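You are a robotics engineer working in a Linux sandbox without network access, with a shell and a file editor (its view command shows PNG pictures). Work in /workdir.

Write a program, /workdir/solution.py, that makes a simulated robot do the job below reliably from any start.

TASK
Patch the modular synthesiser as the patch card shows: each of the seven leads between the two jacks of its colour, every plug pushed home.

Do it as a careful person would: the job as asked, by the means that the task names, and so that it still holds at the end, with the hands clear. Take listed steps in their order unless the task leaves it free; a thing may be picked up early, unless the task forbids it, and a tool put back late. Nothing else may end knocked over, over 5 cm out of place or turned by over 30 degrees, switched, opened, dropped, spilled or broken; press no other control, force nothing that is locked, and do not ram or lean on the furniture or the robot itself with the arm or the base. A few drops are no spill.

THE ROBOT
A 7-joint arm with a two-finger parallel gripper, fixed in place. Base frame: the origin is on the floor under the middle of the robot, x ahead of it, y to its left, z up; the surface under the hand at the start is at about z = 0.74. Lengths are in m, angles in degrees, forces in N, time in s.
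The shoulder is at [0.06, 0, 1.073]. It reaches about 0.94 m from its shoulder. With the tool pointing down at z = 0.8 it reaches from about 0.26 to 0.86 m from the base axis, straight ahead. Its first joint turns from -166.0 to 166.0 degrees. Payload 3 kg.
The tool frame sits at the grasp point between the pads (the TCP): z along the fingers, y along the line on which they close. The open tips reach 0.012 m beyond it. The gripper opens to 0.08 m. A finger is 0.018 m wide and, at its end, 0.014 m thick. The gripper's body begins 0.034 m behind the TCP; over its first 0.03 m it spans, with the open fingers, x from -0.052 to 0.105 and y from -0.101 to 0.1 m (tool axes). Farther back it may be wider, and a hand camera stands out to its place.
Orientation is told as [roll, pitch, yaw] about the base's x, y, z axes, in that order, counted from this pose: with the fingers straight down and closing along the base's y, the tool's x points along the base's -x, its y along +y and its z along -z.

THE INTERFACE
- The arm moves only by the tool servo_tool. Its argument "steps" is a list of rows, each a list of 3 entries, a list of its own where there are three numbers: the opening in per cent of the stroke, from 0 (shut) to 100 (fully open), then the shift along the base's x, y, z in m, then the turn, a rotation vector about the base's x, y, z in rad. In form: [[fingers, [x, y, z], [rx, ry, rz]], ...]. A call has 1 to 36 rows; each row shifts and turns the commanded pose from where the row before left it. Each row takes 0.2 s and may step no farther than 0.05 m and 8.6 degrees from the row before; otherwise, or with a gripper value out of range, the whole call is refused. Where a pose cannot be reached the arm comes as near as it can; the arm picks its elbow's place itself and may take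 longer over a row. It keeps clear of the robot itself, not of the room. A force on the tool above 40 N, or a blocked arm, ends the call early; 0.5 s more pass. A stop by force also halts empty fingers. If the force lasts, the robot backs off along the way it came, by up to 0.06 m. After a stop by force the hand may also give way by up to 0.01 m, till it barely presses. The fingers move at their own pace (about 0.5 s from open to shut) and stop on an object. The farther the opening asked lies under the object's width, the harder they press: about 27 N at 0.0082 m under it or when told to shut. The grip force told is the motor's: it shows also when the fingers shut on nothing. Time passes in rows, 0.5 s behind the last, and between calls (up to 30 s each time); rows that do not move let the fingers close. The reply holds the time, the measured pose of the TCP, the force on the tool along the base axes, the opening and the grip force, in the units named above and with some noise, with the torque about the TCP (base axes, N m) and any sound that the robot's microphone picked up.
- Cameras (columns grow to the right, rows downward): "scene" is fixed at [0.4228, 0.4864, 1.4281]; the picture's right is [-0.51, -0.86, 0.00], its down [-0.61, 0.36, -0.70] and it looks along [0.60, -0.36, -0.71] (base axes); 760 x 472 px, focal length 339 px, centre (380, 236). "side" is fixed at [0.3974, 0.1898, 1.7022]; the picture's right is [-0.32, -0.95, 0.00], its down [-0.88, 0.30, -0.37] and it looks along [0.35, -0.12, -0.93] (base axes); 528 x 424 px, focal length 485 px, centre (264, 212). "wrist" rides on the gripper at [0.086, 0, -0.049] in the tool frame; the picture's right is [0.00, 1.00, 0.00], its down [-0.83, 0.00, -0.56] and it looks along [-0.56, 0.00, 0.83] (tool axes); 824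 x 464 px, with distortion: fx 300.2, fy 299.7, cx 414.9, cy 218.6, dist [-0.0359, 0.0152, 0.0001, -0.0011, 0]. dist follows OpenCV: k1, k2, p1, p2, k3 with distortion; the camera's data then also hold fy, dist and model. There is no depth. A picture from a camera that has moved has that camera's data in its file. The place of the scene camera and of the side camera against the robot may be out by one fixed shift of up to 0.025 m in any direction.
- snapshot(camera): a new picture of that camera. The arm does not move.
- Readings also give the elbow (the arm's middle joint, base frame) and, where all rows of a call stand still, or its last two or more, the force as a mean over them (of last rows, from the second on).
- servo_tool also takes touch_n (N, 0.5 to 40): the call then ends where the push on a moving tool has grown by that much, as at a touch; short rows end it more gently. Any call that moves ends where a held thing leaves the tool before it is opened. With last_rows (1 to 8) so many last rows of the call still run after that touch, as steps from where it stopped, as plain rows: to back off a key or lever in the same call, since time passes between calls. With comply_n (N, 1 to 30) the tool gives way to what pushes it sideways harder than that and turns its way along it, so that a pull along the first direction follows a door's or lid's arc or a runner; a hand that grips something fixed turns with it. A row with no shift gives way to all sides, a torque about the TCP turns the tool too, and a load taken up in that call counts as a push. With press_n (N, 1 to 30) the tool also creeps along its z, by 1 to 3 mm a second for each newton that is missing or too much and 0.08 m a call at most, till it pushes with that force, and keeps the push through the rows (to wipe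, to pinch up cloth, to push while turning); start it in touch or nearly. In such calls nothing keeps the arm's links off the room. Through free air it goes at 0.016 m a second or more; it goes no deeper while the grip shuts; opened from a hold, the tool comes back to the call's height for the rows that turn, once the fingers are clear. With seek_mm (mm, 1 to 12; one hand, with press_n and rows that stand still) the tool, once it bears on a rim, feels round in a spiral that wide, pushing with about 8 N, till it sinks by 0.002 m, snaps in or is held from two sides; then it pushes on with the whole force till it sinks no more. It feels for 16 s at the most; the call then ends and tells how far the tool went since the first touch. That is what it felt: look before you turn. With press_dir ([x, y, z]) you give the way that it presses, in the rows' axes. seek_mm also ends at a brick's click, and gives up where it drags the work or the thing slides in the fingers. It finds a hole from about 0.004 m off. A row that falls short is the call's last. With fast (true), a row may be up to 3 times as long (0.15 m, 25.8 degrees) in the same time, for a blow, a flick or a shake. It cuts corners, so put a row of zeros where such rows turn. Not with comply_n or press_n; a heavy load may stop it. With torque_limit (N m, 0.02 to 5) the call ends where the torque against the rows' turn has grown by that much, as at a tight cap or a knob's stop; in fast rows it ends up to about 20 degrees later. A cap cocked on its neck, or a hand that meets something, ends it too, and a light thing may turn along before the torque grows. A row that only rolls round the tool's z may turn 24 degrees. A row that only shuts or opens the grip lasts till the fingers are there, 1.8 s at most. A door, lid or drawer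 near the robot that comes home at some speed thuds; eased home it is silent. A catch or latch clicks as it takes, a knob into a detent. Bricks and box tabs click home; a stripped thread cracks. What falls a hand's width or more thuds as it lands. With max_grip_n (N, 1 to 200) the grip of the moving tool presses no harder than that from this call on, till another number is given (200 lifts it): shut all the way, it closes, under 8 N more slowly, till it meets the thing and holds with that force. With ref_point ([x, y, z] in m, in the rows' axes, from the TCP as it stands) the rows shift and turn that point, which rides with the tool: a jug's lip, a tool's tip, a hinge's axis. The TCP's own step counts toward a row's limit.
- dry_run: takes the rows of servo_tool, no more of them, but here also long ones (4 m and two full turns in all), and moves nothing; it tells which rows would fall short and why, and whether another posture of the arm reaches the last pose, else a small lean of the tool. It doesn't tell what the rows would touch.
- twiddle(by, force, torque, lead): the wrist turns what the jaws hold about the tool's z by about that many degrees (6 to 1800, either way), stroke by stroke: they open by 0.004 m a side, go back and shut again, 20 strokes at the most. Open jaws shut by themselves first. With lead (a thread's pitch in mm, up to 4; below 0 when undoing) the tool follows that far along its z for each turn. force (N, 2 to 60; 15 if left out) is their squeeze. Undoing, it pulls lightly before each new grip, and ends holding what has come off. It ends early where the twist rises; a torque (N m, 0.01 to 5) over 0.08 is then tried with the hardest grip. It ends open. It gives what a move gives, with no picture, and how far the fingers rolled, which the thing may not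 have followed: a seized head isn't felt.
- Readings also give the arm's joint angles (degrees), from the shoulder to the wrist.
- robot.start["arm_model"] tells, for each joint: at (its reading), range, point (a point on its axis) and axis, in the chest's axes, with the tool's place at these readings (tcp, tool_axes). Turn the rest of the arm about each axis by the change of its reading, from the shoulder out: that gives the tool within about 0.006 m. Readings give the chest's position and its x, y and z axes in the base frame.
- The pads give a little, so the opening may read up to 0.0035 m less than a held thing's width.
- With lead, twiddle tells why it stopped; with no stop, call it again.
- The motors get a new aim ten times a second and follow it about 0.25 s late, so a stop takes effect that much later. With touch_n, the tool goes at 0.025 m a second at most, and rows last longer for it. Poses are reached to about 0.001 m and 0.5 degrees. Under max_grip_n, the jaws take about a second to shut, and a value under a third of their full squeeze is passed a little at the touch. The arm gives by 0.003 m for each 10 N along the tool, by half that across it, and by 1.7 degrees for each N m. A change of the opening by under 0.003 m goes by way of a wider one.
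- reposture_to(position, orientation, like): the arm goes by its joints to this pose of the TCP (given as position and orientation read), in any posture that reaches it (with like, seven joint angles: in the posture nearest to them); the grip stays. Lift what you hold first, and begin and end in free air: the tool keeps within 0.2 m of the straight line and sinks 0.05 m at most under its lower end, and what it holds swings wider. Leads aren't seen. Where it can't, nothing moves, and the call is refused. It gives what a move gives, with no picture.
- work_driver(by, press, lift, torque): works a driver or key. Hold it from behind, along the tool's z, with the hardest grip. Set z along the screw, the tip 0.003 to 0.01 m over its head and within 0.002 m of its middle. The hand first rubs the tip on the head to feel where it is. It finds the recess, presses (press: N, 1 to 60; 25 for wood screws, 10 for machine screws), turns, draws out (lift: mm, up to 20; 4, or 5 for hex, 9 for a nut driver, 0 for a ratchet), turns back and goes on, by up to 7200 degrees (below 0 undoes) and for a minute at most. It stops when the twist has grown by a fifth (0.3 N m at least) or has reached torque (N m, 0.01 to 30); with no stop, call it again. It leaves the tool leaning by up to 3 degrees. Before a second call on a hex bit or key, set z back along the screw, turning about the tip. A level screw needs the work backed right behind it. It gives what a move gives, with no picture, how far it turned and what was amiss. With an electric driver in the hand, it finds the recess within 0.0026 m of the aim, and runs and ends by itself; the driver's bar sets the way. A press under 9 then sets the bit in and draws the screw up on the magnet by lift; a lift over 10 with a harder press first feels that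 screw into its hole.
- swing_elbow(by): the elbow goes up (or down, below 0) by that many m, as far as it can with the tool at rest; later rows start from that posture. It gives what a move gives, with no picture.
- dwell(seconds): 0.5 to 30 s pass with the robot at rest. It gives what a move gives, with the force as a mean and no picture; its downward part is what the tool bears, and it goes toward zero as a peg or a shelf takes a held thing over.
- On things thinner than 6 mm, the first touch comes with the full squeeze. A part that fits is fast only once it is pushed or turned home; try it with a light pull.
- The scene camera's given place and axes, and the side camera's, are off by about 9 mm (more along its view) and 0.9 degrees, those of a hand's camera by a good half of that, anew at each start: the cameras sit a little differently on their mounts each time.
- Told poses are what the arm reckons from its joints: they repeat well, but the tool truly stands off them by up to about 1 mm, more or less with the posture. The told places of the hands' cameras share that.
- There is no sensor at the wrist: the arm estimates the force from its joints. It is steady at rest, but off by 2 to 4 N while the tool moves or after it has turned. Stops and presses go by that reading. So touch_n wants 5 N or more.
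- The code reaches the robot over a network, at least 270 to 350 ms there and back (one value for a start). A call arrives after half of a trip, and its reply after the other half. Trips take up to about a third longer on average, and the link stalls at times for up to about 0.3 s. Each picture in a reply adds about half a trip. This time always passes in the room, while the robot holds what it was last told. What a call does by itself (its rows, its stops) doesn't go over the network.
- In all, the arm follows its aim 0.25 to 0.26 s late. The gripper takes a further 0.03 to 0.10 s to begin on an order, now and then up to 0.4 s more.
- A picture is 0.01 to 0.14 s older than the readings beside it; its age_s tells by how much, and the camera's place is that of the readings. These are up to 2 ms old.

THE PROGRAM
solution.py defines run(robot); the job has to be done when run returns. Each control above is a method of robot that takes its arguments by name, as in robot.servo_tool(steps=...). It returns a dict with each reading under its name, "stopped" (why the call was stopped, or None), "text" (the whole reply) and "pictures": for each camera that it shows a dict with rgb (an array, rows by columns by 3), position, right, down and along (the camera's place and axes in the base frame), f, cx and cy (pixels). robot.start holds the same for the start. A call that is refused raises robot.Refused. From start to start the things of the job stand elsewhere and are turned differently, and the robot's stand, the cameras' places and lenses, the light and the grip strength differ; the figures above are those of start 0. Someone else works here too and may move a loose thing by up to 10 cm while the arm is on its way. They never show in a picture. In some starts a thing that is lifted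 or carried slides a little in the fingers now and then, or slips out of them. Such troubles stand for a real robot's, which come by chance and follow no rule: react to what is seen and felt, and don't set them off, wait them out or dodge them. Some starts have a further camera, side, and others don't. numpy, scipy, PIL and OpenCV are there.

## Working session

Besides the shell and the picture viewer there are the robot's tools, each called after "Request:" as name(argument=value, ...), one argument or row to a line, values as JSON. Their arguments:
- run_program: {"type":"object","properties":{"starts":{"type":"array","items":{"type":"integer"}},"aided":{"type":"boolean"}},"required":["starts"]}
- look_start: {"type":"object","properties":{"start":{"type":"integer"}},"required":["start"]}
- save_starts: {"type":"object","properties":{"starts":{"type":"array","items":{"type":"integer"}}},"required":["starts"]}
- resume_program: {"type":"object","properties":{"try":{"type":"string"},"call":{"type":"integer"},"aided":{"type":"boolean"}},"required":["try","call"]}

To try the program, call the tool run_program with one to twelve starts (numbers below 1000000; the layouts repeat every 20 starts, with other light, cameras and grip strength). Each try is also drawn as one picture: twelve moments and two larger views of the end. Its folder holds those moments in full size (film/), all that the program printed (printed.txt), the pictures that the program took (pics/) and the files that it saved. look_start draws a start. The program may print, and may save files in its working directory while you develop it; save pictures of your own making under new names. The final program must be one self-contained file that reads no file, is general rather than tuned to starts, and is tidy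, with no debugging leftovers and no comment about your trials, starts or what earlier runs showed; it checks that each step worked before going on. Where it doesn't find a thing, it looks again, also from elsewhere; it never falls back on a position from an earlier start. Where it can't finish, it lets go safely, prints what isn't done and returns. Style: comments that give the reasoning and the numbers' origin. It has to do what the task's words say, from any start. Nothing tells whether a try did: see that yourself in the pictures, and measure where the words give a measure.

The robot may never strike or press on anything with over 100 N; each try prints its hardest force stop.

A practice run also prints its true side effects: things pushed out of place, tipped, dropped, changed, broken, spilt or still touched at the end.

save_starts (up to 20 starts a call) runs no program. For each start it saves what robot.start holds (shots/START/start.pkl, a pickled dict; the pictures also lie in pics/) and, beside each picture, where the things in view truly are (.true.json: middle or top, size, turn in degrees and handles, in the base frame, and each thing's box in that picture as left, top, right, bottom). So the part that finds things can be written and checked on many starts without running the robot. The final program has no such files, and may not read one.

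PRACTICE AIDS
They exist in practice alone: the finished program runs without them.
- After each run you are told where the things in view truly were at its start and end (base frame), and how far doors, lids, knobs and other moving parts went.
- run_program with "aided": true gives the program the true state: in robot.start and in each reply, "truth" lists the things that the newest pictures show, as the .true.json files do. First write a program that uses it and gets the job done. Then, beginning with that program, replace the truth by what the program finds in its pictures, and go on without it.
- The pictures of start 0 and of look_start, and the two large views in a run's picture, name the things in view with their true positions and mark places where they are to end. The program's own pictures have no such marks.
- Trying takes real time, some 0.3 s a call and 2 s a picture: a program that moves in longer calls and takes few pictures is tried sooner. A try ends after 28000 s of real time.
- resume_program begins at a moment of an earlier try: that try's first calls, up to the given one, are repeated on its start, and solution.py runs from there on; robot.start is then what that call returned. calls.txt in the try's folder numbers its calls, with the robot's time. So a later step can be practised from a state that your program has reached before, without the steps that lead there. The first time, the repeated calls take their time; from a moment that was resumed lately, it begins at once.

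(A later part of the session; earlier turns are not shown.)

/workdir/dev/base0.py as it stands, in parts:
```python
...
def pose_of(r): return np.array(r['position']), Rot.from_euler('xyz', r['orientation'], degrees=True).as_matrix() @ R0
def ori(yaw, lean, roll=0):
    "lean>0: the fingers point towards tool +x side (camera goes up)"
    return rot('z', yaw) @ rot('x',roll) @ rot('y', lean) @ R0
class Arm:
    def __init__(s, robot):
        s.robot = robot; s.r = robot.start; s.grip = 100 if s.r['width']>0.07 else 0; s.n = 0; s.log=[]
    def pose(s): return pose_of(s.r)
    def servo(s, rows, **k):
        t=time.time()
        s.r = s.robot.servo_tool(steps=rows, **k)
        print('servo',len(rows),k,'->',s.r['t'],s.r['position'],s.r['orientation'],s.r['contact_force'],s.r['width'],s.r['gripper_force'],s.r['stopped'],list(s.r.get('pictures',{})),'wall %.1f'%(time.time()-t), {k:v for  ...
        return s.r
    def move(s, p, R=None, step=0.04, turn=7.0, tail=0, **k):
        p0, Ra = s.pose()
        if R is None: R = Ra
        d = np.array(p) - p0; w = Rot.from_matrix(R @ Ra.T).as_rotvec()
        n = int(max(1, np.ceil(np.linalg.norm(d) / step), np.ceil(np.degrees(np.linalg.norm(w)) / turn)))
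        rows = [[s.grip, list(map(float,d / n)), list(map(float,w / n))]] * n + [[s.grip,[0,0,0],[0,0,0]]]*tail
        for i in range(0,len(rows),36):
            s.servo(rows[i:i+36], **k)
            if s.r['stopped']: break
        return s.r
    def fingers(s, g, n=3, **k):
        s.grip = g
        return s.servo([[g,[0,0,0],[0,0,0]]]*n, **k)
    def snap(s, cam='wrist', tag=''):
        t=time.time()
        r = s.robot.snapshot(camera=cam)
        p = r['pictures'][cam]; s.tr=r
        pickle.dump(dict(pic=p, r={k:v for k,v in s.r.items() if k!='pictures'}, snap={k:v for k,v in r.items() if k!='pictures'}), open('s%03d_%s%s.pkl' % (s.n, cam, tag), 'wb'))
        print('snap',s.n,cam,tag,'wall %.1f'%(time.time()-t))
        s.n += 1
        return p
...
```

View /workdir/pics/a.png

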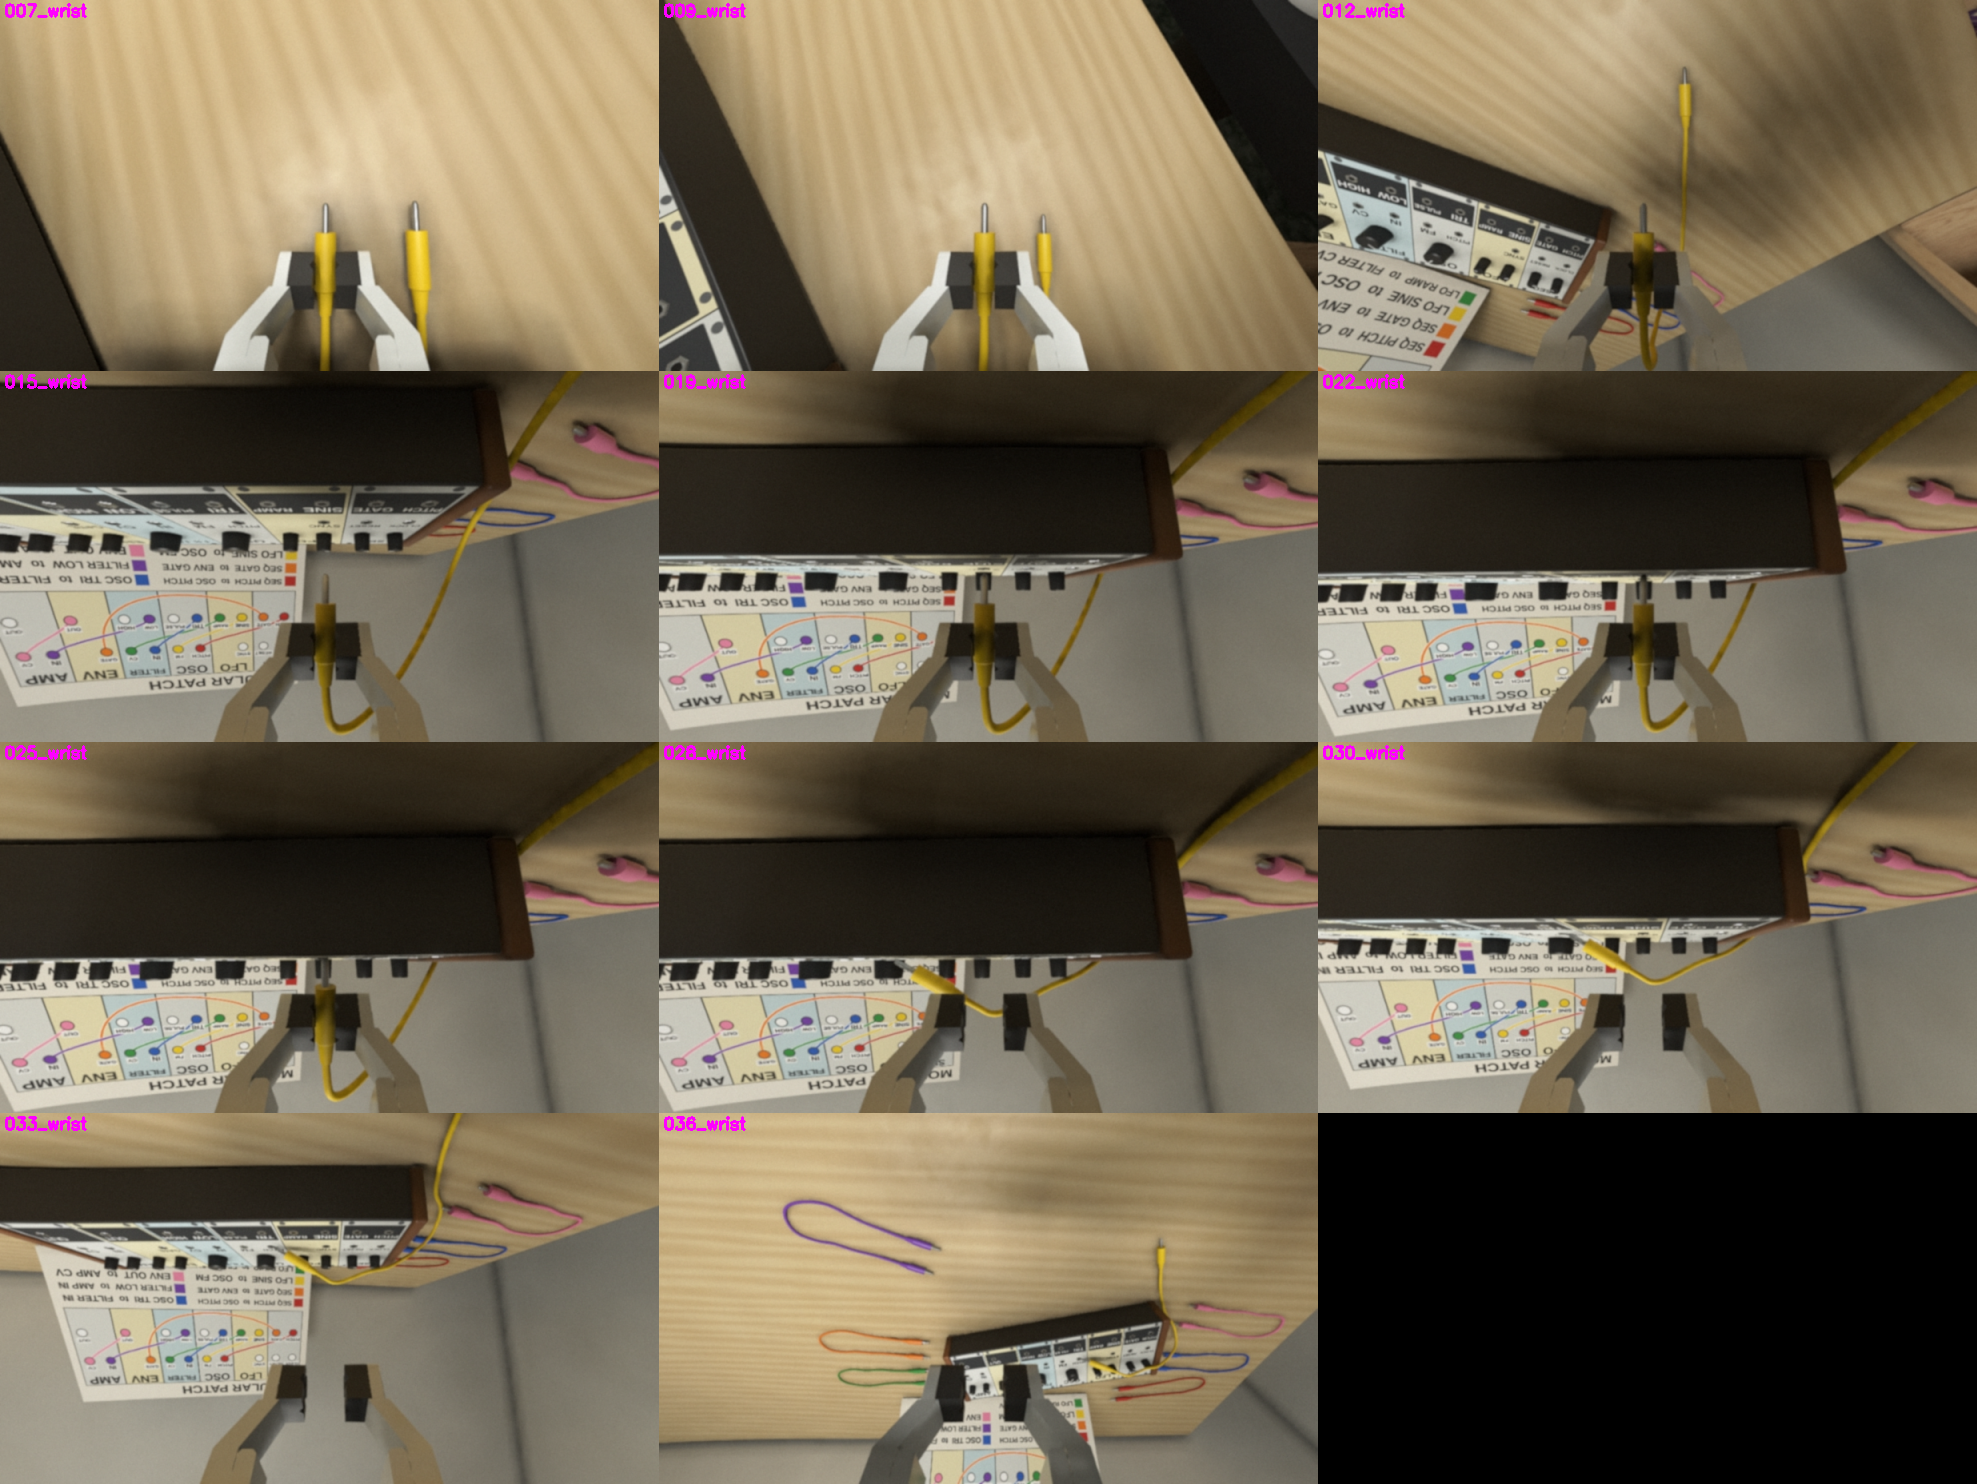

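View /workdir/pics/b.png

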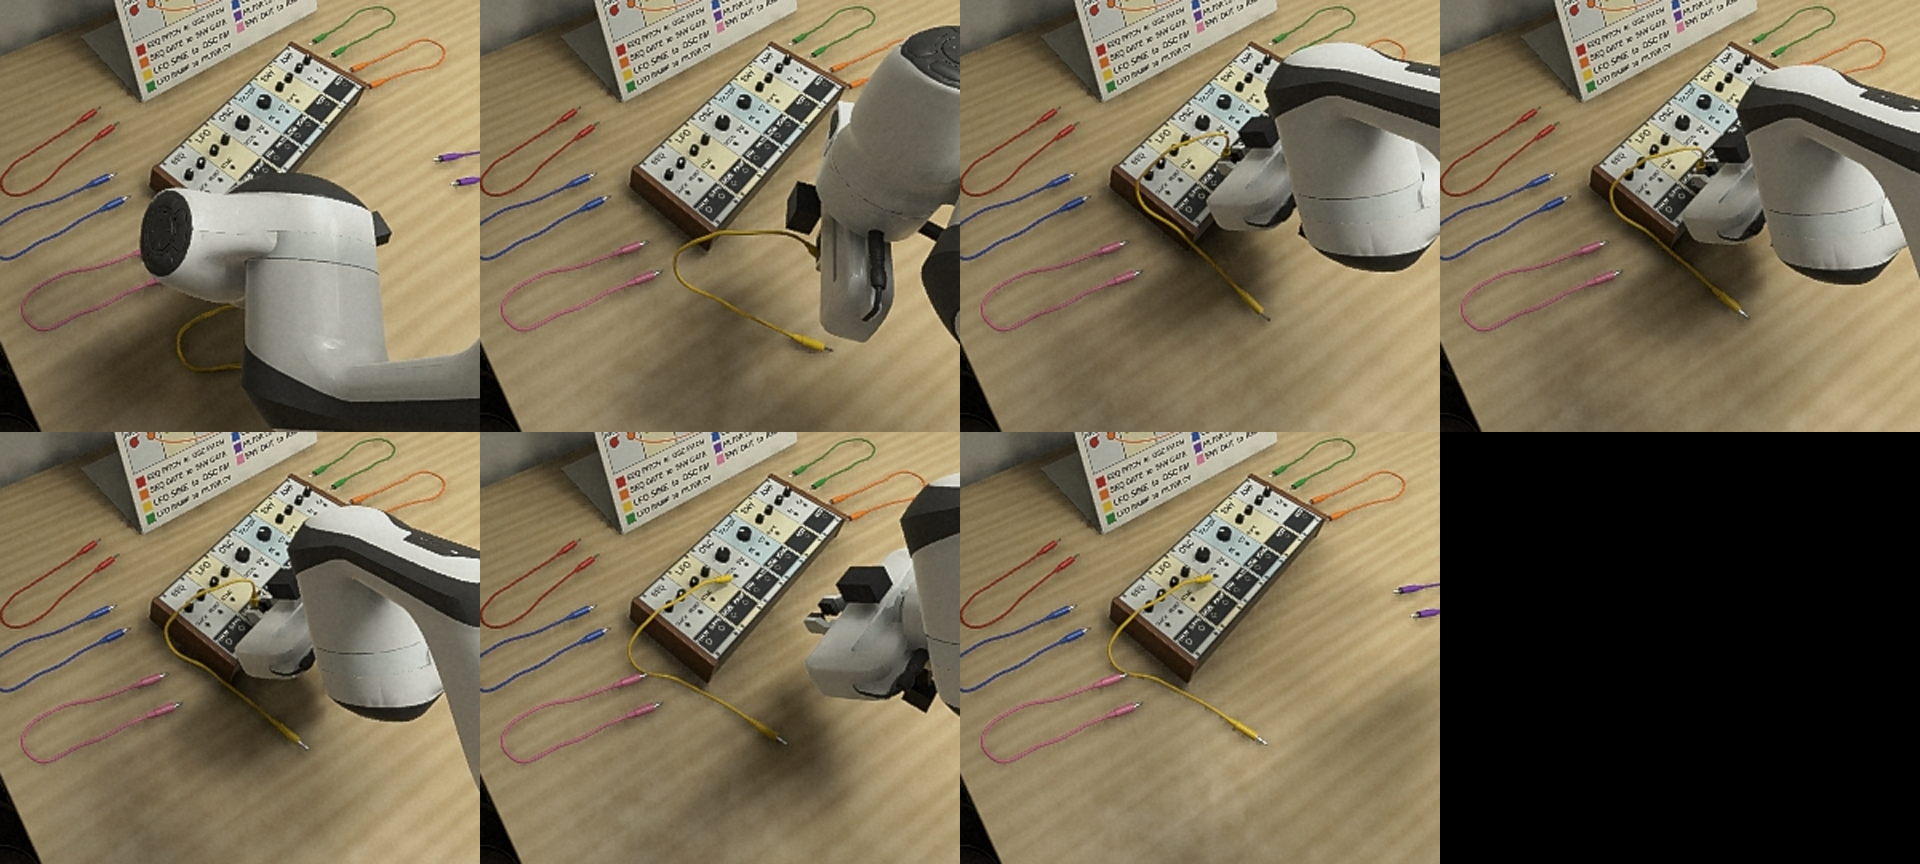

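```bash
cd /workdir/dev; python3 - <<'EOF'
s=open('base0.py').read()
s=s.replace("s.n = 0; s.log=[]","s.n = 0; s.log=[]; s.cp,s.cR=pose_of(s.r)")
s=s.replace("""        print('servo',""","""        for g,d,w in rows: s.cp=s.cp+d; s.cR=Rot.from_rotvec(w).as_matrix()@s.cR
        if s.r['stopped'] or 'press_n' in k or 'out of reach' in s.r['text']: s.cp,s.cR=s.pose()
        p,R=s.pose(); print('err',((p-s.cp)*1000).round(1),np.degrees(Rot.from_matrix(R@s.cR.T).as_rotvec()).round(1),end=' ')
        print('servo',""")
s=s.replace("p0, Ra = s.pose()\n","p0, Ra = s.cp, s.cR\n")
s=s.replace("{k:v for k,v in s.r.items() if 'sound' in k or 'hear' in k}","[l for l in s.r['text'].split('\\n') if l.split(':')[0] not in ('t','position','orientation','contact_force','ft_torque','width','gripper_force','joint angles','elbow','chest position','chest axes','stops so far') and not l.startswith(('joints allow','stopped in'))]")
s=s.replace("s.r['stopped'],list(s.r.get('pictures',{}))","(s.r['stopped'] or '')[:20]")
open('base0.py','w').write(s)
EOF
cat > e4.py <<'EOF'
def tru(a,name='yellow pa'):
    a.snap()
    for t in a.tr.get('truth',[]):
        if name in t['name']: print('   ',{k:v for k,v in t.items() if k in('centre','yaw','tilt')})
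def run(robot):
    a = Arm(robot)
    up=np.array([0,0,1.])
    yaw=13.01; U=np.array([np.sin(np.radians(yaw)),-np.cos(np.radians(yaw)),0]);V=np.cross(up,U)
    C=np.array([0.7011,0.0149,0.7913])
    ax=np.array([-0.342,-0.94,0]); front=np.array([0.448,0.144,0.745])+0.011*ax
    g=front-0.019*ax
    R=ori(70,45)
    a.grip=25
    a.move(g+0.08*up,R); a.move(g+0.025*up,R)
    a.move(g+0.0102*up,R,step=0.004,tail=1)
    a.fingers(0); tru(a)
    p,Rm=a.pose()
    off=Rm.T@(front+0.014*ax-p); print('off',off)
    a.move(p+0.06*up,R); tru(a)
    J=C-0.098*U-0.043*V
    R2=ori(yaw,-45)
    a.move(p+0.14*up,ori(40,0))
    a.move(J+0.04*up-R2@off,R2); tru(a)
    def tip():
        p,R=a.pose(); d=p+R@off-J; return (np.array([d@U,d@V,d[2]])*1000).round(1)
    for du,dv in [(0,8),(0,0),(0,1),(0,2),(0,3),(0,-1),(0,-2),(0,-3),(1,0),(2,0),(-1,0),(-2,0)]:
        t=J+du*.001*U+dv*.001*V-R2@off
        a.move(t+0.004*up,R2,step=0.01,tail=1); t0=tip(); f0=np.array(a.r['contact_force'])
        a.move(t-0.004*up,R2,step=0.002,tail=2)
        print('POKE',du,dv,t0,tip(),(np.array(a.r['mean force'])-f0).round(1))
        tru(a)
        a.move(t+0.004*up,R2,step=0.004)
    a.move(J+0.04*up-R2@off,R2)
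EOF
cat base0.py e4.py > ../solution.py
```

```text
(no output)
```

Request:
run_program(
  starts=[0],
  aided=true,
)

```text
start 0: the program ran to its end; ended at 85 s after 59 calls; force stops 0; side effects: yellow patch lead a is still touched; picture: runs/006_start0/film.png
truly, at the start (base frame, m): red modular lead middle [0.846, 0.308, 0.743]; red patch plug middle [0.843, 0.2, 0.745], turned 166.0 degrees; red patch plug middle [0.884, 0.207, 0.745], turned 171.0 degrees; blue modular lead middle [0.76, 0.362, 0.743]; blue patch plug middle [0.731, 0.257, 0.745], turned 5.0 degrees; blue patch plug middle [0.772, 0.254, 0.745], turned 155.0 degrees; pink modular lead middle [0.652, 0.361, 0.743]; pink patch plug middle [0.61, 0.261, 0.745], turned -1.0 degrees; pink patch plug middle [0.651, 0.253, 0.745], turned 148.0 degrees; yellow modular lead middle [0.504, 0.237, 0.743]; yellow patch plug middle [0.448, 0.144, 0.745], turned -10.0 degrees; yellow patch plug middle [0.487, 0.129, 0.745], turned 45.0 degrees; green modular lead middle [0.798, -0.346, 0.743]; green patch plug middle [0.772, -0.241, 0.745], turned 170.0 degrees; green patch plug middle [0.814, -0.239, 0.745], turned 28.0 degrees; orange modular lead middle [0.695, -0.343, 0.743]
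truly, at the end (base frame, m): red modular lead middle [0.846, 0.308, 0.743]; red patch plug middle [0.843, 0.2, 0.745], turned 166.0 degrees; red patch plug middle [0.884, 0.207, 0.745], turned 171.0 degrees; blue modular lead middle [0.76, 0.362, 0.743]; blue patch plug middle [0.731, 0.257, 0.745], turned 5.0 degrees; blue patch plug middle [0.772, 0.254, 0.745], turned 155.0 degrees; pink modular lead middle [0.652, 0.361, 0.743]; pink patch plug middle [0.61, 0.261, 0.745], turned -1.0 degrees; pink patch plug middle [0.651, 0.253, 0.745], turned 148.0 degrees; yellow modular lead middle [0.651, 0.167, 0.825]; yellow patch plug middle [0.636, 0.1, 0.858], turned -161.0 degrees; yellow patch plug middle [0.538, 0.152, 0.746], turned -66.0 degrees; green modular lead middle [0.798, -0.346, 0.743]; green patch plug middle [0.772, -0.241, 0.745], turned 170.0 degrees; green patch plug middle [0.814, -0.239, 0.745], turned 28.0 degrees; orange modular lead middle [0.695, -0.343, 0.743]
 5.2] [ 1.5 -0.1 -2.7] [-0.6  0.6  3.7]
snap 11 wrist  wall 1.0
    {'centre': [0.637, 0.1, 0.814], 'yaw': -161.0, 'tilt': 1}
    {'centre': [0.538, 0.152, 0.746], 'yaw': -67.0, 'tilt': 83}
err [-0.5 -0.3  1.1] [-0.2 -0.  -0. ] servo 3 {} -> 67.8 [0.6262, 0.0974, 0.8284] [-0.3, -45.0, 13.2] [-0.7, 1.5, -0.6] 0.009 26.8  wall 2.0 []
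err [-0.6 -0.6  0.8] [-0.2 -0.   0.1] servo 2 {} -> 69.0 [0.6264, 0.0961, 0.8281] [-0.3, -45.0, 13.3] [-1.7, 2.5, -0.2] 0.009 27.2  wall 1.3 []
err [-0.2 -0.6  1.1] [-0.2 -0.   0.1] servo 7 {} -> 71.3 [0.6268, 0.0961, 0.8204] [-0.3, -45.0, 13.3] [-1.0, 1.9, 1.4] 0.009 27.5  wall 2.1 ['mean force: [-0.82, 1.81, 1.55]']
POKE 2 0 [ 2.5 -0.7  4.8] [ 2.6 -0.3 -2.9] [ 0.9 -0.7  1.8]
snap 12 wrist  wall 0.9
    {'centre': [0.637, 0.098, 0.814], 'yaw': -161.0, 'tilt': 1}
    {'centre': [0.538, 0.152, 0.746], 'yaw': -67.0, 'tilt': 83}
err [-0.1 -0.6  0.5] [-0.2 -0.  -0. ] servo 3 {} -> 73.3 [0.6269, 0.0961, 0.8278] [-0.3, -45.0, 13.2] [1.1, 1.2, -0.6] 0.009 27.2  wall 1.5 []
err [-0.5 -0.   1. ] [-0.2 -0.   0.1] servo 2 {} -> 74.5 [0.6258, 0.0996, 0.8283] [-0.3, -45.0, 13.3] [-0.5, 1.4, 0.2] 0.009 27.4  wall 1.4 []
err [-0.3 -0.4  2.1] [-0.2 -0.1  0.1] servo 7 {} -> 76.7 [0.626, 0.0992, 0.8214] [-0.3, -45.1, 13.3] [-0.3, 0.9, 2.8] 0.009 27.0  wall 2.5 ['mean force: [-0.3, 0.9, 2.48]']
POKE -1 0 [-1.  -0.5  5. ] [-0.6 -0.3 -1.9] [ 0.2 -0.5  2.3]
snap 13 wrist  wall 0.9
    {'centre': [0.636, 0.102, 0.815], 'yaw': -161.0, 'tilt': 1}
    {'centre': [0.538, 0.152, 0.746], 'yaw': -67.0, 'tilt': 83}
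err [-0.7 -0.1  1.2] [-0.2 -0.  -0. ] servo 3 {} -> 78.7 [0.6256, 0.0995, 0.8285] [-0.3, -45.0, 13.2] [-0.9, -0.1, -0.8] 0.009 27.4  wall 2.0 []
err [ 0.2 -0.4  1.1] [-0.2 -0.   0.1] servo 2 {} -> 80.0 [0.6263, 0.1002, 0.8284] [-0.3, -45.0, 13.3] [-1.4, 0.0, 0.2] 0.009 26.8  wall 1.2 []
err [-0.3  0.1  2.4] [-0.2 -0.1  0.1] servo 7 {} -> 82.2 [0.6258, 0.1007, 0.8217] [-0.3, -45.1, 13.3] [-2.0, 0.2, 4.0] 0.009 27.0  wall 1.9 ['mean force: [-1.96, 0.16, 3.62]']
POKE -2 0 [-1.5  0.1  5.1] [-2.1 -0.2 -1.6] [-0.6  0.2  3.4]
snap 14 wrist  wall 1.0
    {'centre': [0.636, 0.103, 0.815], 'yaw': -161.0, 'tilt': 1}
    {'centre': [0.538, 0.152, 0.746], 'yaw': -67.0, 'tilt': 83}
err [-0.6  0.   1.6] [-0.2 -0.  -0. ] servo 3 {} -> 84.1 [0.6255, 0.1006, 0.8289] [-0.3, -45.0, 13.2] [0.1, 1.2, -1.2] 0.009 26.8  wall 1.5 []
err [-1.2 -0.4  1.2] [-0.2 -0.   0.1] servo 1 {} -> 85.2 [0.6253, 0.0982, 0.8645] [-0.3, -45.0, 13.3] [0.3, 1.9, 0.0] 0.009 27.4  wall 1.5 []
```

```bash
cd /workdir; cut -c1-220 runs/006_start0/printed.txt | grep -v ^snap
```

```text
err [-0.1 -1.2 -0.1] [-0.2  0.1 -0.1] servo 12 {} -> 3.9 [0.4506, 0.1503, 0.8249] [0.1, 45.2, 70.0] [0.0, -0.2, -0.4] 0.0194 0.1  wall 1.3 []
err [-0.7 -0.6  0.6] [-0.2  0.1 -0.1] servo 2 {} -> 5.9 [0.45, 0.1509, 0.7706] [0.1, 45.2, 70.0] [-2.5, -0.7, -0.8] 0.0194 0.0  wall 0.7 []
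err [-0.6 -0.8  0.5] [-0.2  0.1 -0.1] servo 5 {} -> 7.7 [0.4501, 0.1507, 0.7557] [0.1, 45.2, 70.0] [-1.2, -0.5, -0.4] 0.0194 0.0  wall 0.9 []
err [-0.6 -0.8  0.5] [-0.2  0.1 -0.1] servo 3 {} -> 9.3 [0.4501, 0.1507, 0.7557] [0.1, 45.2, 70.0] [-1.0, -0.5, -0.3] 0.009 27.1  wall 1.0 ['mean force: [-1.16, -0.58, -0.35]']
    {'centre': [0.448, 0.144, 0.745], 'yaw': -20.0, 'tilt': 90}
    {'centre': [0.487, 0.129, 0.745], 'yaw': 45.0, 'tilt': 90}
off [ 0.01497085 -0.0003741   0.03026031]
err [-0.6 -0.6  0.8] [-0.   0.2 -0. ] servo 2 {} -> 11.1 [0.4495, 0.1501, 0.8165] [0.2, 45.1, 70.1] [-1.0, 0.1, -1.8] 0.009 27.6  wall 1.1 []
    {'centre': [0.447, 0.143, 0.806], 'yaw': -20.0, 'tilt': 90}
    {'centre': [0.489, 0.129, 0.745], 'yaw': -20.0, 'tilt': 90}
err [-0.6 -0.6  0.7] [ 0.1 -0.   0. ] servo 8 {} -> 14.0 [0.4495, 0.1501, 0.8964] [0.1, -0.1, 40.0] [-0.9, -0.7, -0.5] 0.009 26.9  wall 2.2 []
err [ 0.7 -0.6  0. ] [-0.2 -0.1  0.1] servo 8 {} -> 17.6 [0.6272, 0.098, 0.8633] [-0.3, -45.1, 13.3] [-0.2, 0.8, -1.1] 0.009 27.4  wall 3.1 []
    {'centre': [0.637, 0.1, 0.857], 'yaw': -162.0, 'tilt': 0}
    {'centre': [0.534, 0.143, 0.748], 'yaw': -57.0, 'tilt': 75}
err [-0.1 -0.8  0.3] [-0.2 -0.1 -0. ] servo 5 {} -> 19.9 [0.6342, 0.0996, 0.8276] [-0.3, -45.1, 13.2] [0.6, 0.5, -0.7] 0.009 26.9  wall 1.8 []
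err [-0.5 -0.5  2.3] [-0.2 -0.2  0.1] servo 7 {} -> 22.2 [0.6338, 0.0999, 0.8216] [-0.3, -45.2, 13.3] [0.1, 0.2, 5.8] 0.009 27.0  wall 2.1 ['mean force: [0.1, 0.05, 5.54]']
POKE 0 8 [0.9 7.8 4.3] [ 0.5  7.5 -1.6] [-0.5 -0.4  6.2]
    {'centre': [0.645, 0.102, 0.815], 'yaw': -161.0, 'tilt': 0}
    {'centre': [0.538, 0.152, 0.746], 'yaw': -67.0, 'tilt': 83}
err [-0.3 -0.4  0.1] [-0.2 -0.1  0.1] servo 3 {} -> 24.2 [0.634, 0.1, 0.8274] [-0.3, -45.1, 13.3] [0.9, -0.5, -0.1] 0.009 26.9  wall 1.5 []
err [-0.1 -0.1  0.8] [-0.2 -0.1  0.1] servo 2 {} -> 25.4 [0.6264, 0.0985, 0.8281] [-0.3, -45.1, 13.3] [2.5, 0.6, 1.2] 0.009 27.4  wall 1.5 []
err [ 0.1 -0.1  2.1] [-0.1 -0.2  0. ] servo 7 {} -> 27.6 [0.6266, 0.0985, 0.8214] [-0.2, -45.2, 13.2] [1.1, 0.3, 5.3] 0.009 27.8  wall 2.3 ['mean force: [1.16, 0.67, 5.42]']
POKE 0 0 [ 0.2 -0.1  4.8] [ 0.2  0.2 -1.8] [-1.3  0.1  4.2]
    {'centre': [0.637, 0.101, 0.815], 'yaw': -161.0, 'tilt': 0}
    {'centre': [0.538, 0.152, 0.746], 'yaw': -67.0, 'tilt': 83}
err [-0.  -0.5  0.1] [-0.2 -0.  -0. ] servo 3 {} -> 29.6 [0.6265, 0.0981, 0.8274] [-0.3, -45.0, 13.2] [0.5, 2.7, -0.4] 0.009 26.8  wall 1.6 []
err [-1.  -0.7  0. ] [-0.2 -0.   0.1] servo 2 {} -> 30.8 [0.6265, 0.0982, 0.8273] [-0.3, -45.0, 13.3] [0.6, 2.7, -0.4] 0.009 26.9  wall 1.2 []
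err [ 0.  -0.8  1.8] [-0.2 -0.2  0.1] servo 7 {} -> 33.1 [0.6275, 0.0981, 0.8211] [-0.3, -45.2, 13.3] [0.5, 1.6, 4.4] 0.009 26.6  wall 2.1 ['mean force: [0.44, 1.4, 4.51]']
POKE 0 1 [ 0.5 -0.1  4. ] [ 0.8  0.9 -2.1] [-0.2 -1.3  4.9]
    {'centre': [0.638, 0.1, 0.814], 'yaw': -161.0, 'tilt': 0}
    {'centre': [0.538, 0.152, 0.746], 'yaw': -67.0, 'tilt': 83}
err [ 0.  -0.9  0.6] [-0.2 -0.   0.1] servo 3 {} -> 35.2 [0.6275, 0.098, 0.8279] [-0.3, -45.0, 13.3] [1.1, 3.0, -2.8] 0.009 27.4  wall 1.4 []
err [-0.7 -0.3  0.5] [-0.2 -0.   0.1] servo 2 {} -> 36.4 [0.6278, 0.0988, 0.8278] [-0.3, -45.0, 13.3] [0.4, 2.5, -1.9] 0.009 26.9  wall 1.2 []
err [-0.5 -0.3  2.1] [-0.2 -0.2  0.1] servo 7 {} -> 38.6 [0.628, 0.0988, 0.8214] [-0.3, -45.2, 13.3] [0.3, 0.1, 4.9] 0.009 27.3  wall 1.9 ['mean force: [0.22, 0.02, 4.82]']
POKE 0 2 [0.2 1.3 4.5] [ 0.3  1.6 -1.8] [-0.2 -2.5  6.7]
    {'centre': [0.638, 0.101, 0.815], 'yaw': -161.0, 'tilt': 1}
    {'centre': [0.538, 0.152, 0.746], 'yaw': -67.0, 'tilt': 83}
err [-0.7 -0.5  0.5] [-0.2 -0.1  0.1] servo 3 {} -> 40.5 [0.6278, 0.0986, 0.8278] [-0.3, -45.1, 13.3] [1.8, -0.1, -1.2] 0.009 27.1  wall 1.3 []
err [-0.1 -0.3  0.6] [-0.2 -0.   0.1] servo 2 {} -> 41.8 [0.6293, 0.099, 0.8279] [-0.3, -45.0, 13.3] [0.7, -0.1, -1.4] 0.009 27.1  wall 1.2 []
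err [-0.2 -0.5  2.1] [-0.2 -0.2  0.1] servo 7 {} -> 44.0 [0.6292, 0.0988, 0.8214] [-0.3, -45.2, 13.3] [-0.1, -0.2, 3.1] 0.009 26.9  wall 1.9 ['mean force: [-0.26, -0.3, 3.19]']
POKE 0 3 [0.4 2.8 4.6] [ 0.5  2.8 -1.8] [-1.  -0.2  4.6]
    {'centre': [0.64, 0.101, 0.815], 'yaw': -161.0, 'tilt': 1}
    {'centre': [0.538, 0.152, 0.746], 'yaw': -67.0, 'tilt': 83}
err [-0.4 -0.5  0.3] [-0.2 -0.   0.1] servo 3 {} -> 46.0 [0.629, 0.0988, 0.8276] [-0.3, -45.0, 13.3] [0.6, 0.0, -1.0] 0.009 27.3  wall 1.4 []
err [ 0.4 -0.1  0.4] [-0.2 -0.   0.1] servo 2 {} -> 47.3 [0.6259, 0.0983, 0.8277] [-0.3, -45.0, 13.3] [1.3, 0.3, -1.5] 0.009 27.3  wall 1.3 []
err [ 0.2 -0.6  1.6] [-0.2 -0.4  0.1] servo 7 {} -> 49.5 [0.6257, 0.0978, 0.8209] [-0.4, -45.3, 13.4] [1.9, 0.2, 2.2] 0.009 27.3  wall 1.9 ['mean force: [1.28, 0.46, 1.9]']
POKE 0 -1 [ 0.3 -0.7  4.4] [ 0.8 -0.8 -2.3] [-0.   0.2  3.4]
    {'centre': [0.636, 0.1, 0.814], 'yaw': -161.0, 'tilt': 1}
    {'centre': [0.538, 0.152, 0.746], 'yaw': -67.0, 'tilt': 83}
err [-0.6 -0.5  0.7] [-0.2 -0.   0.1] servo 3 {} -> 51.4 [0.6249, 0.0979, 0.828] [-0.3, -45.0, 13.3] [-0.9, 1.6, -2.6] 0.009 26.3  wall 1.5 []
err [ 0.5 -0.3  0.8] [-0.2 -0.   0.1] servo 2 {} -> 52.7 [0.6251, 0.0979, 0.8281] [-0.3, -45.0, 13.3] [-1.0, 1.0, -2.5] 0.009 26.4  wall 1.1 []
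err [ 0.  -0.4  2.1] [-0.2 -0.1  0.1] servo 7 {} -> 54.9 [0.6246, 0.0978, 0.8214] [-0.3, -45.1, 13.3] [-0.5, 1.8, 3.0] 0.009 27.5  wall 1.9 ['mean force: [-0.38, 1.77, 2.94]']
POKE 0 -2 [ 0.5 -1.6  4.8] [ 0.5 -2.  -1.9] [0.6 0.8 5.4]
    {'centre': [0.635, 0.1, 0.815], 'yaw': -161.0, 'tilt': 1}
    {'centre': [0.538, 0.152, 0.746], 'yaw': -67.0, 'tilt': 83}
err [-0.5 -0.4  1.1] [-0.2 -0.   0.1] servo 3 {} -> 56.9 [0.6241, 0.0978, 0.8284] [-0.3, -45.0, 13.3] [0.5, 1.6, -0.6] 0.009 26.7  wall 1.7 []
err [-0.3 -0.4  1. ] [-0.2 -0.   0.1] servo 2 {} -> 58.1 [0.6233, 0.0976, 0.8283] [-0.3, -45.0, 13.3] [0.4, 1.3, -0.3] 0.009 27.4  wall 1.3 []
err [-0.1 -0.2  2. ] [-0.2 -0.1  0.1] servo 7 {} -> 60.4 [0.6235, 0.0978, 0.8213] [-0.3, -45.1, 13.3] [-1.1, 0.7, 3.3] 0.009 26.2  wall 2.0 ['mean force: [-0.85, 0.72, 3.56]']
POKE 0 -3 [ 0.4 -3.4  5. ] [ 0.2 -3.1 -2. ] [-1.2 -0.6  3.9]
    {'centre': [0.634, 0.1, 0.815], 'yaw': -161.0, 'tilt': 1}
    {'centre': [0.538, 0.152, 0.746], 'yaw': -67.0, 'tilt': 83}
err [ 0.2 -0.2  0.9] [-0.2 -0.   0.1] servo 3 {} -> 62.4 [0.6238, 0.0978, 0.8282] [-0.3, -45.0, 13.3] [-0.4, 0.2, -0.8] 0.009 27.3  wall 1.5 []
err [-0.2 -0.1  1.2] [-0.2 -0.1  0.1] servo 2 {} -> 63.7 [0.6265, 0.0976, 0.8285] [-0.3, -45.1, 13.3] [-0.3, 0.5, -0.8] 0.009 26.8  wall 1.5 []
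err [-0.  -0.5  1.3] [-0.2 -0.1  0.1] servo 7 {} -> 65.9 [0.6267, 0.0972, 0.8206] [-0.3, -45.1, 13.3] [-0.6, 0.9, 3.3] 0.009 26.9  wall 2.5 ['mean force: [-0.93, 1.06, 2.91]']
POKE 1 0 [ 1.1 -0.2  5.2] [ 1.5 -0.1 -2.7] [-0.6  0.6  3.7]
    {'centre': [0.637, 0.1, 0.814], 'yaw': -161.0, 'tilt': 1}
    {'centre': [0.538, 0.152, 0.746], 'yaw': -67.0, 'tilt': 83}
err [-0.5 -0.3  1.1] [-0.2 -0.  -0. ] servo 3 {} -> 67.8 [0.6262, 0.0974, 0.8284] [-0.3, -45.0, 13.2] [-0.7, 1.5, -0.6] 0.009 26.8  wall 2.0 []
err [-0.6 -0.6  0.8] [-0.2 -0.   0.1] servo 2 {} -> 69.0 [0.6264, 0.0961, 0.8281] [-0.3, -45.0, 13.3] [-1.7, 2.5, -0.2] 0.009 27.2  wall 1.3 []
err [-0.2 -0.6  1.1] [-0.2 -0.   0.1] servo 7 {} -> 71.3 [0.6268, 0.0961, 0.8204] [-0.3, -45.0, 13.3] [-1.0, 1.9, 1.4] 0.009 27.5  wall 2.1 ['mean force: [-0.82, 1.81, 1.55]']
POKE 2 0 [ 2.5 -0.7  4.8] [ 2.6 -0.3 -2.9] [ 0.9 -0.7  1.8]
    {'centre': [0.637, 0.098, 0.814], 'yaw': -161.0, 'tilt': 1}
    {'centre': [0.538, 0.152, 0.746], 'yaw': -67.0, 'tilt': 83}
err [-0.1 -0.6  0.5] [-0.2 -0.  -0. ] servo 3 {} -> 73.3 [0.6269, 0.0961, 0.8278] [-0.3, -45.0, 13.2] [1.1, 1.2, -0.6] 0.009 27.2  wall 1.5 []
err [-0.5 -0.   1. ] [-0.2 -0.   0.1] servo 2 {} -> 74.5 [0.6258, 0.0996, 0.8283] [-0.3, -45.0, 13.3] [-0.5, 1.4, 0.2] 0.009 27.4  wall 1.4 []
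err [-0.3 -0.4  2.1] [-0.2 -0.1  0.1] servo 7 {} -> 76.7 [0.626, 0.0992, 0.8214] [-0.3, -45.1, 13.3] [-0.3, 0.9, 2.8] 0.009 27.0  wall 2.5 ['mean force: [-0.3, 0.9, 2.48]']
POKE -1 0 [-1.  -0.5  5. ] [-0.6 -0.3 -1.9] [ 0.2 -0.5  2.3]
    {'centre': [0.636, 0.102, 0.815], 'yaw': -161.0, 'tilt': 1}
    {'centre': [0.538, 0.152, 0.746], 'yaw': -67.0, 'tilt': 83}
err [-0.7 -0.1  1.2] [-0.2 -0.  -0. ] servo 3 {} -> 78.7 [0.6256, 0.0995, 0.8285] [-0.3, -45.0, 13.2] [-0.9, -0.1, -0.8] 0.009 27.4  wall 2.0 []
err [ 0.2 -0.4  1.1] [-0.2 -0.   0.1] servo 2 {} -> 80.0 [0.6263, 0.1002, 0.8284] [-0.3, -45.0, 13.3] [-1.4, 0.0, 0.2] 0.009 26.8  wall 1.2 []
err [-0.3  0.1  2.4] [-0.2 -0.1  0.1] servo 7 {} -> 82.2 [0.6258, 0.1007, 0.8217] [-0.3, -45.1, 13.3] [-2.0, 0.2, 4.0] 0.009 27.0  wall 1.9 ['mean force: [-1.96, 0.16, 3.62]']
POKE -2 0 [-1.5  0.1  5.1] [-2.1 -0.2 -1.6] [-0.6  0.2  3.4]
    {'centre': [0.636, 0.103, 0.815], 'yaw': -161.0, 'tilt': 1}
    {'centre': [0.538, 0.152, 0.746], 'yaw': -67.0, 'tilt': 83}
err [-0.6  0.   1.6] [-0.2 -0.  -0. ] servo 3 {} -> 84.1 [0.6255, 0.1006, 0.8289] [-0.3, -45.0, 13.2] [0.1, 1.2, -1.2] 0.009 26.8  wall 1.5 []
err [-1.2 -0.4  1.2] [-0.2 -0.   0.1] servo 1 {} -> 85.2 [0.6253, 0.0982, 0.8645] [-0.3, -45.0, 13.3] [0.3, 1.9, 0.0] 0.009 27.4  wall 1.5 []
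```

```bash
cd /workdir/dev; head -12 ../runs/006_start0/calls.txt; cat > e5.py <<'EOF'
def tru(a,name='yellow pa'):
    a.snap()
    for t in a.tr.get('truth',[]):
        if name in t['name'] and t['centre'][2]>.78: print('   ',{k:v for k,v in t.items() if k in('centre','yaw','tilt')})
def run(robot):
    a = Arm(robot); a.grip=0
    up=np.array([0,0,1.])
    yaw=13.01; U=np.array([np.sin(np.radians(yaw)),-np.cos(np.radians(yaw)),0]);V=np.cross(up,U)
    C=np.array([0.7011,0.0149,0.790])
    off=np.array([ 0.01497085,-0.0003741,0.03026031])
    J=C-0.096*U-0.043*V
    R2=ori(yaw,-45)
    def tip():
        p,R=a.pose(); d=p+R@off-J; return (np.array([d@U,d@V,d[2]])*1000).round(1)
    for du,dv in [(0,0),(0,1),(0,1.6),(0,2.2),(0,-1),(0,-1.6),(0,-2.2),(1,0),(1.6,0),(2.2,0),(-1,0),(-1.6,0)]:
        t=J+du*.001*U+dv*.001*V-R2@off
        a.move(t+0.003*up,R2,step=0.02,tail=1); t0=tip(); f0=np.array(a.r['contact_force'])
        a.move(t-0.004*up,R2,step=0.002,tail=2)
        print('POKE',du,dv,t0,tip(),(np.array(a.r['mean force'])-f0).round(1))
        a.move(t+0.003*up,R2,step=0.004)
    tru(a)
    t=J-R2@off
    a.move(t+0.003*up,R2,step=0.02,tail=1)
    for z in (-4,-7,-9,-11,-13,-15,-17,-19,-21):
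        a.move(t+z*.001*up,R2,step=0.002,tail=2)
        print('PUSH',z,tip(),a.r['mean force'])
        if a.r['mean force'][2]>20: break
    tru(a)
    for z in (-14,-12,-10,-8):
        a.move(t+z*.001*up,R2,step=0.002,tail=2)
        print('PULL',z,tip(),a.r['mean force'])
    tru(a)
    a.move(t-.019*up,R2,step=0.002,tail=2); print('PUSH',tip(),a.r['mean force']); tru(a)
    a.move(t-.0145*up,R2,step=0.002)
    a.fingers(20); p,_=a.pose(); tru(a)
    a.move(p-0.03*R2[:,2],R2,step=0.01)
    a.move(p-0.12*R2[:,2],R2); tru(a)
    a.move((0.55,0.1,0.9),ori(0,20)); tru(a,'yellow'); a.snap('scene')
EOF
cat base0.py e5.py > ../solution.py
```

```text
1 3.9 s servo_tool
2 5.9 s servo_tool
3 7.7 s servo_tool
4 9.3 s servo_tool
5 9.7 s snapshot
6 11.1 s servo_tool
7 11.4 s snapshot
8 14.0 s servo_tool
9 17.6 s servo_tool
10 17.9 s snapshot
11 19.9 s servo_tool
12 22.2 s servo_tool
```

Request:
resume_program(
  try="006_start0",
  call=9,
  aided=true,
)

```text
start 0: the program ran to its end; ended at 113 s after 64 calls; force stops 0; side effects: none; picture: runs/007_start0/film.png
truly, at the start (base frame, m): red modular lead middle [0.846, 0.308, 0.743]; red patch plug middle [0.843, 0.2, 0.745], turned 166.0 degrees; red patch plug middle [0.884, 0.207, 0.745], turned 171.0 degrees; blue modular lead middle [0.76, 0.362, 0.743]; blue patch plug middle [0.731, 0.257, 0.745], turned 5.0 degrees; blue patch plug middle [0.772, 0.254, 0.745], turned 155.0 degrees; pink modular lead middle [0.652, 0.361, 0.743]; pink patch plug middle [0.61, 0.261, 0.745], turned -1.0 degrees; pink patch plug middle [0.651, 0.253, 0.745], turned 148.0 degrees; yellow modular lead middle [0.504, 0.237, 0.743]; yellow patch plug middle [0.448, 0.144, 0.745], turned -10.0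 degrees; yellow patch plug middle [0.487, 0.129, 0.745], turned 45.0 degrees; green modular lead middle [0.798, -0.346, 0.743]; green patch plug middle [0.772, -0.241, 0.745], turned 170.0 degrees; green patch plug middle [0.814, -0.239, 0.745], turned 28.0 degrees; orange modular lead middle [0.695, -0.343, 0.743]
truly, at the end (base frame, m): red modular lead middle [0.846, 0.308, 0.743]; red patch plug middle [0.843, 0.2, 0.745], turned 166.0 degrees; red patch plug middle [0.884, 0.207, 0.745], turned 171.0 degrees; blue modular lead middle [0.76, 0.362, 0.743]; blue patch plug middle [0.731, 0.257, 0.745], turned 5.0 degrees; blue patch plug middle [0.772, 0.254, 0.745], turned 155.0 degrees; pink modular lead middle [0.652, 0.361, 0.743]; pink patch plug middle [0.61, 0.261, 0.745], turned -1.0 degrees; pink patch plug middle [0.651, 0.253, 0.745], turned 148.0 degrees; yellow modular lead middle [0.653, 0.169, 0.795]; yellow patch plug middle [0.638, 0.099, 0.801], turned -158.0 degrees; yellow patch plug middle [0.537, 0.15, 0.746], turned -66.0 degrees; green modular lead middle [0.798, -0.346, 0.743]; green patch plug middle [0.772, -0.241, 0.745], turned 170.0 degrees; green patch plug middle [0.814, -0.239, 0.745], turned 28.0 degrees; orange modular lead middle [0.695, -0.343, 0.743]
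.63]']
PUSH -21 [  0.6  -0.  -16.7] [-0.3, -0.4, 16.63]
snap 1 wrist  wall 1.0
    {'centre': [0.637, 0.098, 0.801], 'yaw': -158.0, 'tilt': 0}
err [-0.2 -0.7 -2.7] [ 0.   0.3 -0. ] servo 6 {} -> 92.2 [0.6268, 0.096, 0.8053] [0.1, -44.7, 12.9] [2.0, 0.1, -1.1] 0.009 27.2  wall 1.9 ['mean force: [2.17, 0.07, -0.98]']
PULL -14 [  0.6  -0.5 -16.7] [2.17, 0.07, -0.98]
err [ 0.  -0.6 -4.3] [-0.1  0.6 -0. ] servo 3 {} -> 93.7 [0.627, 0.0961, 0.8057] [0.1, -44.4, 12.9] [-1.9, -1.3, -8.2] 0.009 27.0  wall 1.2 ['mean force: [-1.29, -0.96, -7.76]']
PULL -12 [  0.5  -0.4 -16.4] [-1.29, -0.96, -7.76]
err [-0.3 -0.5 -4.3] [-0.   0.4 -0. ] servo 4 {} -> 95.4 [0.6267, 0.0962, 0.8077] [0.1, -44.6, 12.9] [1.5, -1.4, -7.3] 0.009 26.6  wall 1.4 ['mean force: [1.46, -1.24, -7.22]']
PULL -10 [  0.4  -0.6 -14.4] [1.46, -1.24, -7.22]
err [-0.2 -0.3 -1.7] [ 0.   0.2 -0. ] servo 4 {} -> 97.0 [0.6268, 0.0964, 0.8123] [0.1, -44.8, 12.9] [0.8, -2.2, -1.8] 0.009 27.1  wall 1.7 ['mean force: [0.3, -2.07, -2.28]']
PULL -8 [ 0.2 -0.3 -9.7] [0.3, -2.07, -2.28]
snap 2 wrist  wall 0.9
    {'centre': [0.637, 0.099, 0.808], 'yaw': -158.0, 'tilt': 0}
err [ 0.4 -0.4  2.1] [ 0.2 -0.1 -0.1] servo 8 {} -> 99.9 [0.6274, 0.0963, 0.8051] [0.2, -45.1, 12.8] [0.1, -3.1, 9.1] 0.009 26.7  wall 2.3 ['mean force: [0.19, -2.94, 9.14]']
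PUSH [  0.4   0.4 -16.9] [0.19, -2.94, 9.14]
snap 3 wrist  wall 0.9
    {'centre': [0.638, 0.099, 0.801], 'yaw': -158.0, 'tilt': 2}
err [ 0.4 -0.3 -2.3] [ 0.   0.2 -0. ] servo 3 {} -> 101.8 [0.6274, 0.0964, 0.8052] [0.1, -44.8, 12.9] [2.4, -3.5, -0.5] 0.009 27.0  wall 1.2 []
err [-0.6  0.1 -2. ] [ 0.   0.2 -0. ] servo 3 {} -> 103.6 [0.6264, 0.0968, 0.8055] [0.1, -44.8, 12.9] [1.5, 0.2, 0.7] 0.016 0.0  wall 1.0 ['mean force: [1.51, -0.43, 0.76]']
snap 4 wrist  wall 0.8
    {'centre': [0.638, 0.099, 0.801], 'yaw': -158.0, 'tilt': 1}
err [-0.5 -0.5 -2. ] [ 0.   0.2 -0. ] servo 3 {} -> 105.6 [0.6052, 0.0915, 0.8247] [0.1, -44.8, 12.9] [2.6, 0.7, 0.7] 0.016 0.1  wall 0.5 []
err [-0.7 -0.1 -2.1] [ 0.   0.1 -0. ] servo 3 {} -> 107.1 [0.543, 0.0776, 0.8883] [0.1, -44.9, 12.9] [0.1, 0.9, -0.3] 0.016 0.0  wall 0.5 []
snap 5 wrist  wall 0.9
    {'centre': [0.638, 0.099, 0.801], 'yaw': -158.0, 'tilt': 1}
err [-0.9 -0.2 -1. ] [-0.   0.1  0.1] servo 10 {} -> 111.6 [0.5491, 0.0998, 0.899] [0.0, 20.1, 0.1] [0.7, -0.7, -0.2] 0.016 0.1  wall 1.4 []
snap 6 wrist  wall 0.9
    {'centre': [0.653, 0.169, 0.795]}
    {'centre': [0.638, 0.099, 0.801], 'yaw': -158.0, 'tilt': 1}
snap 7 scene  wall 0.6
```

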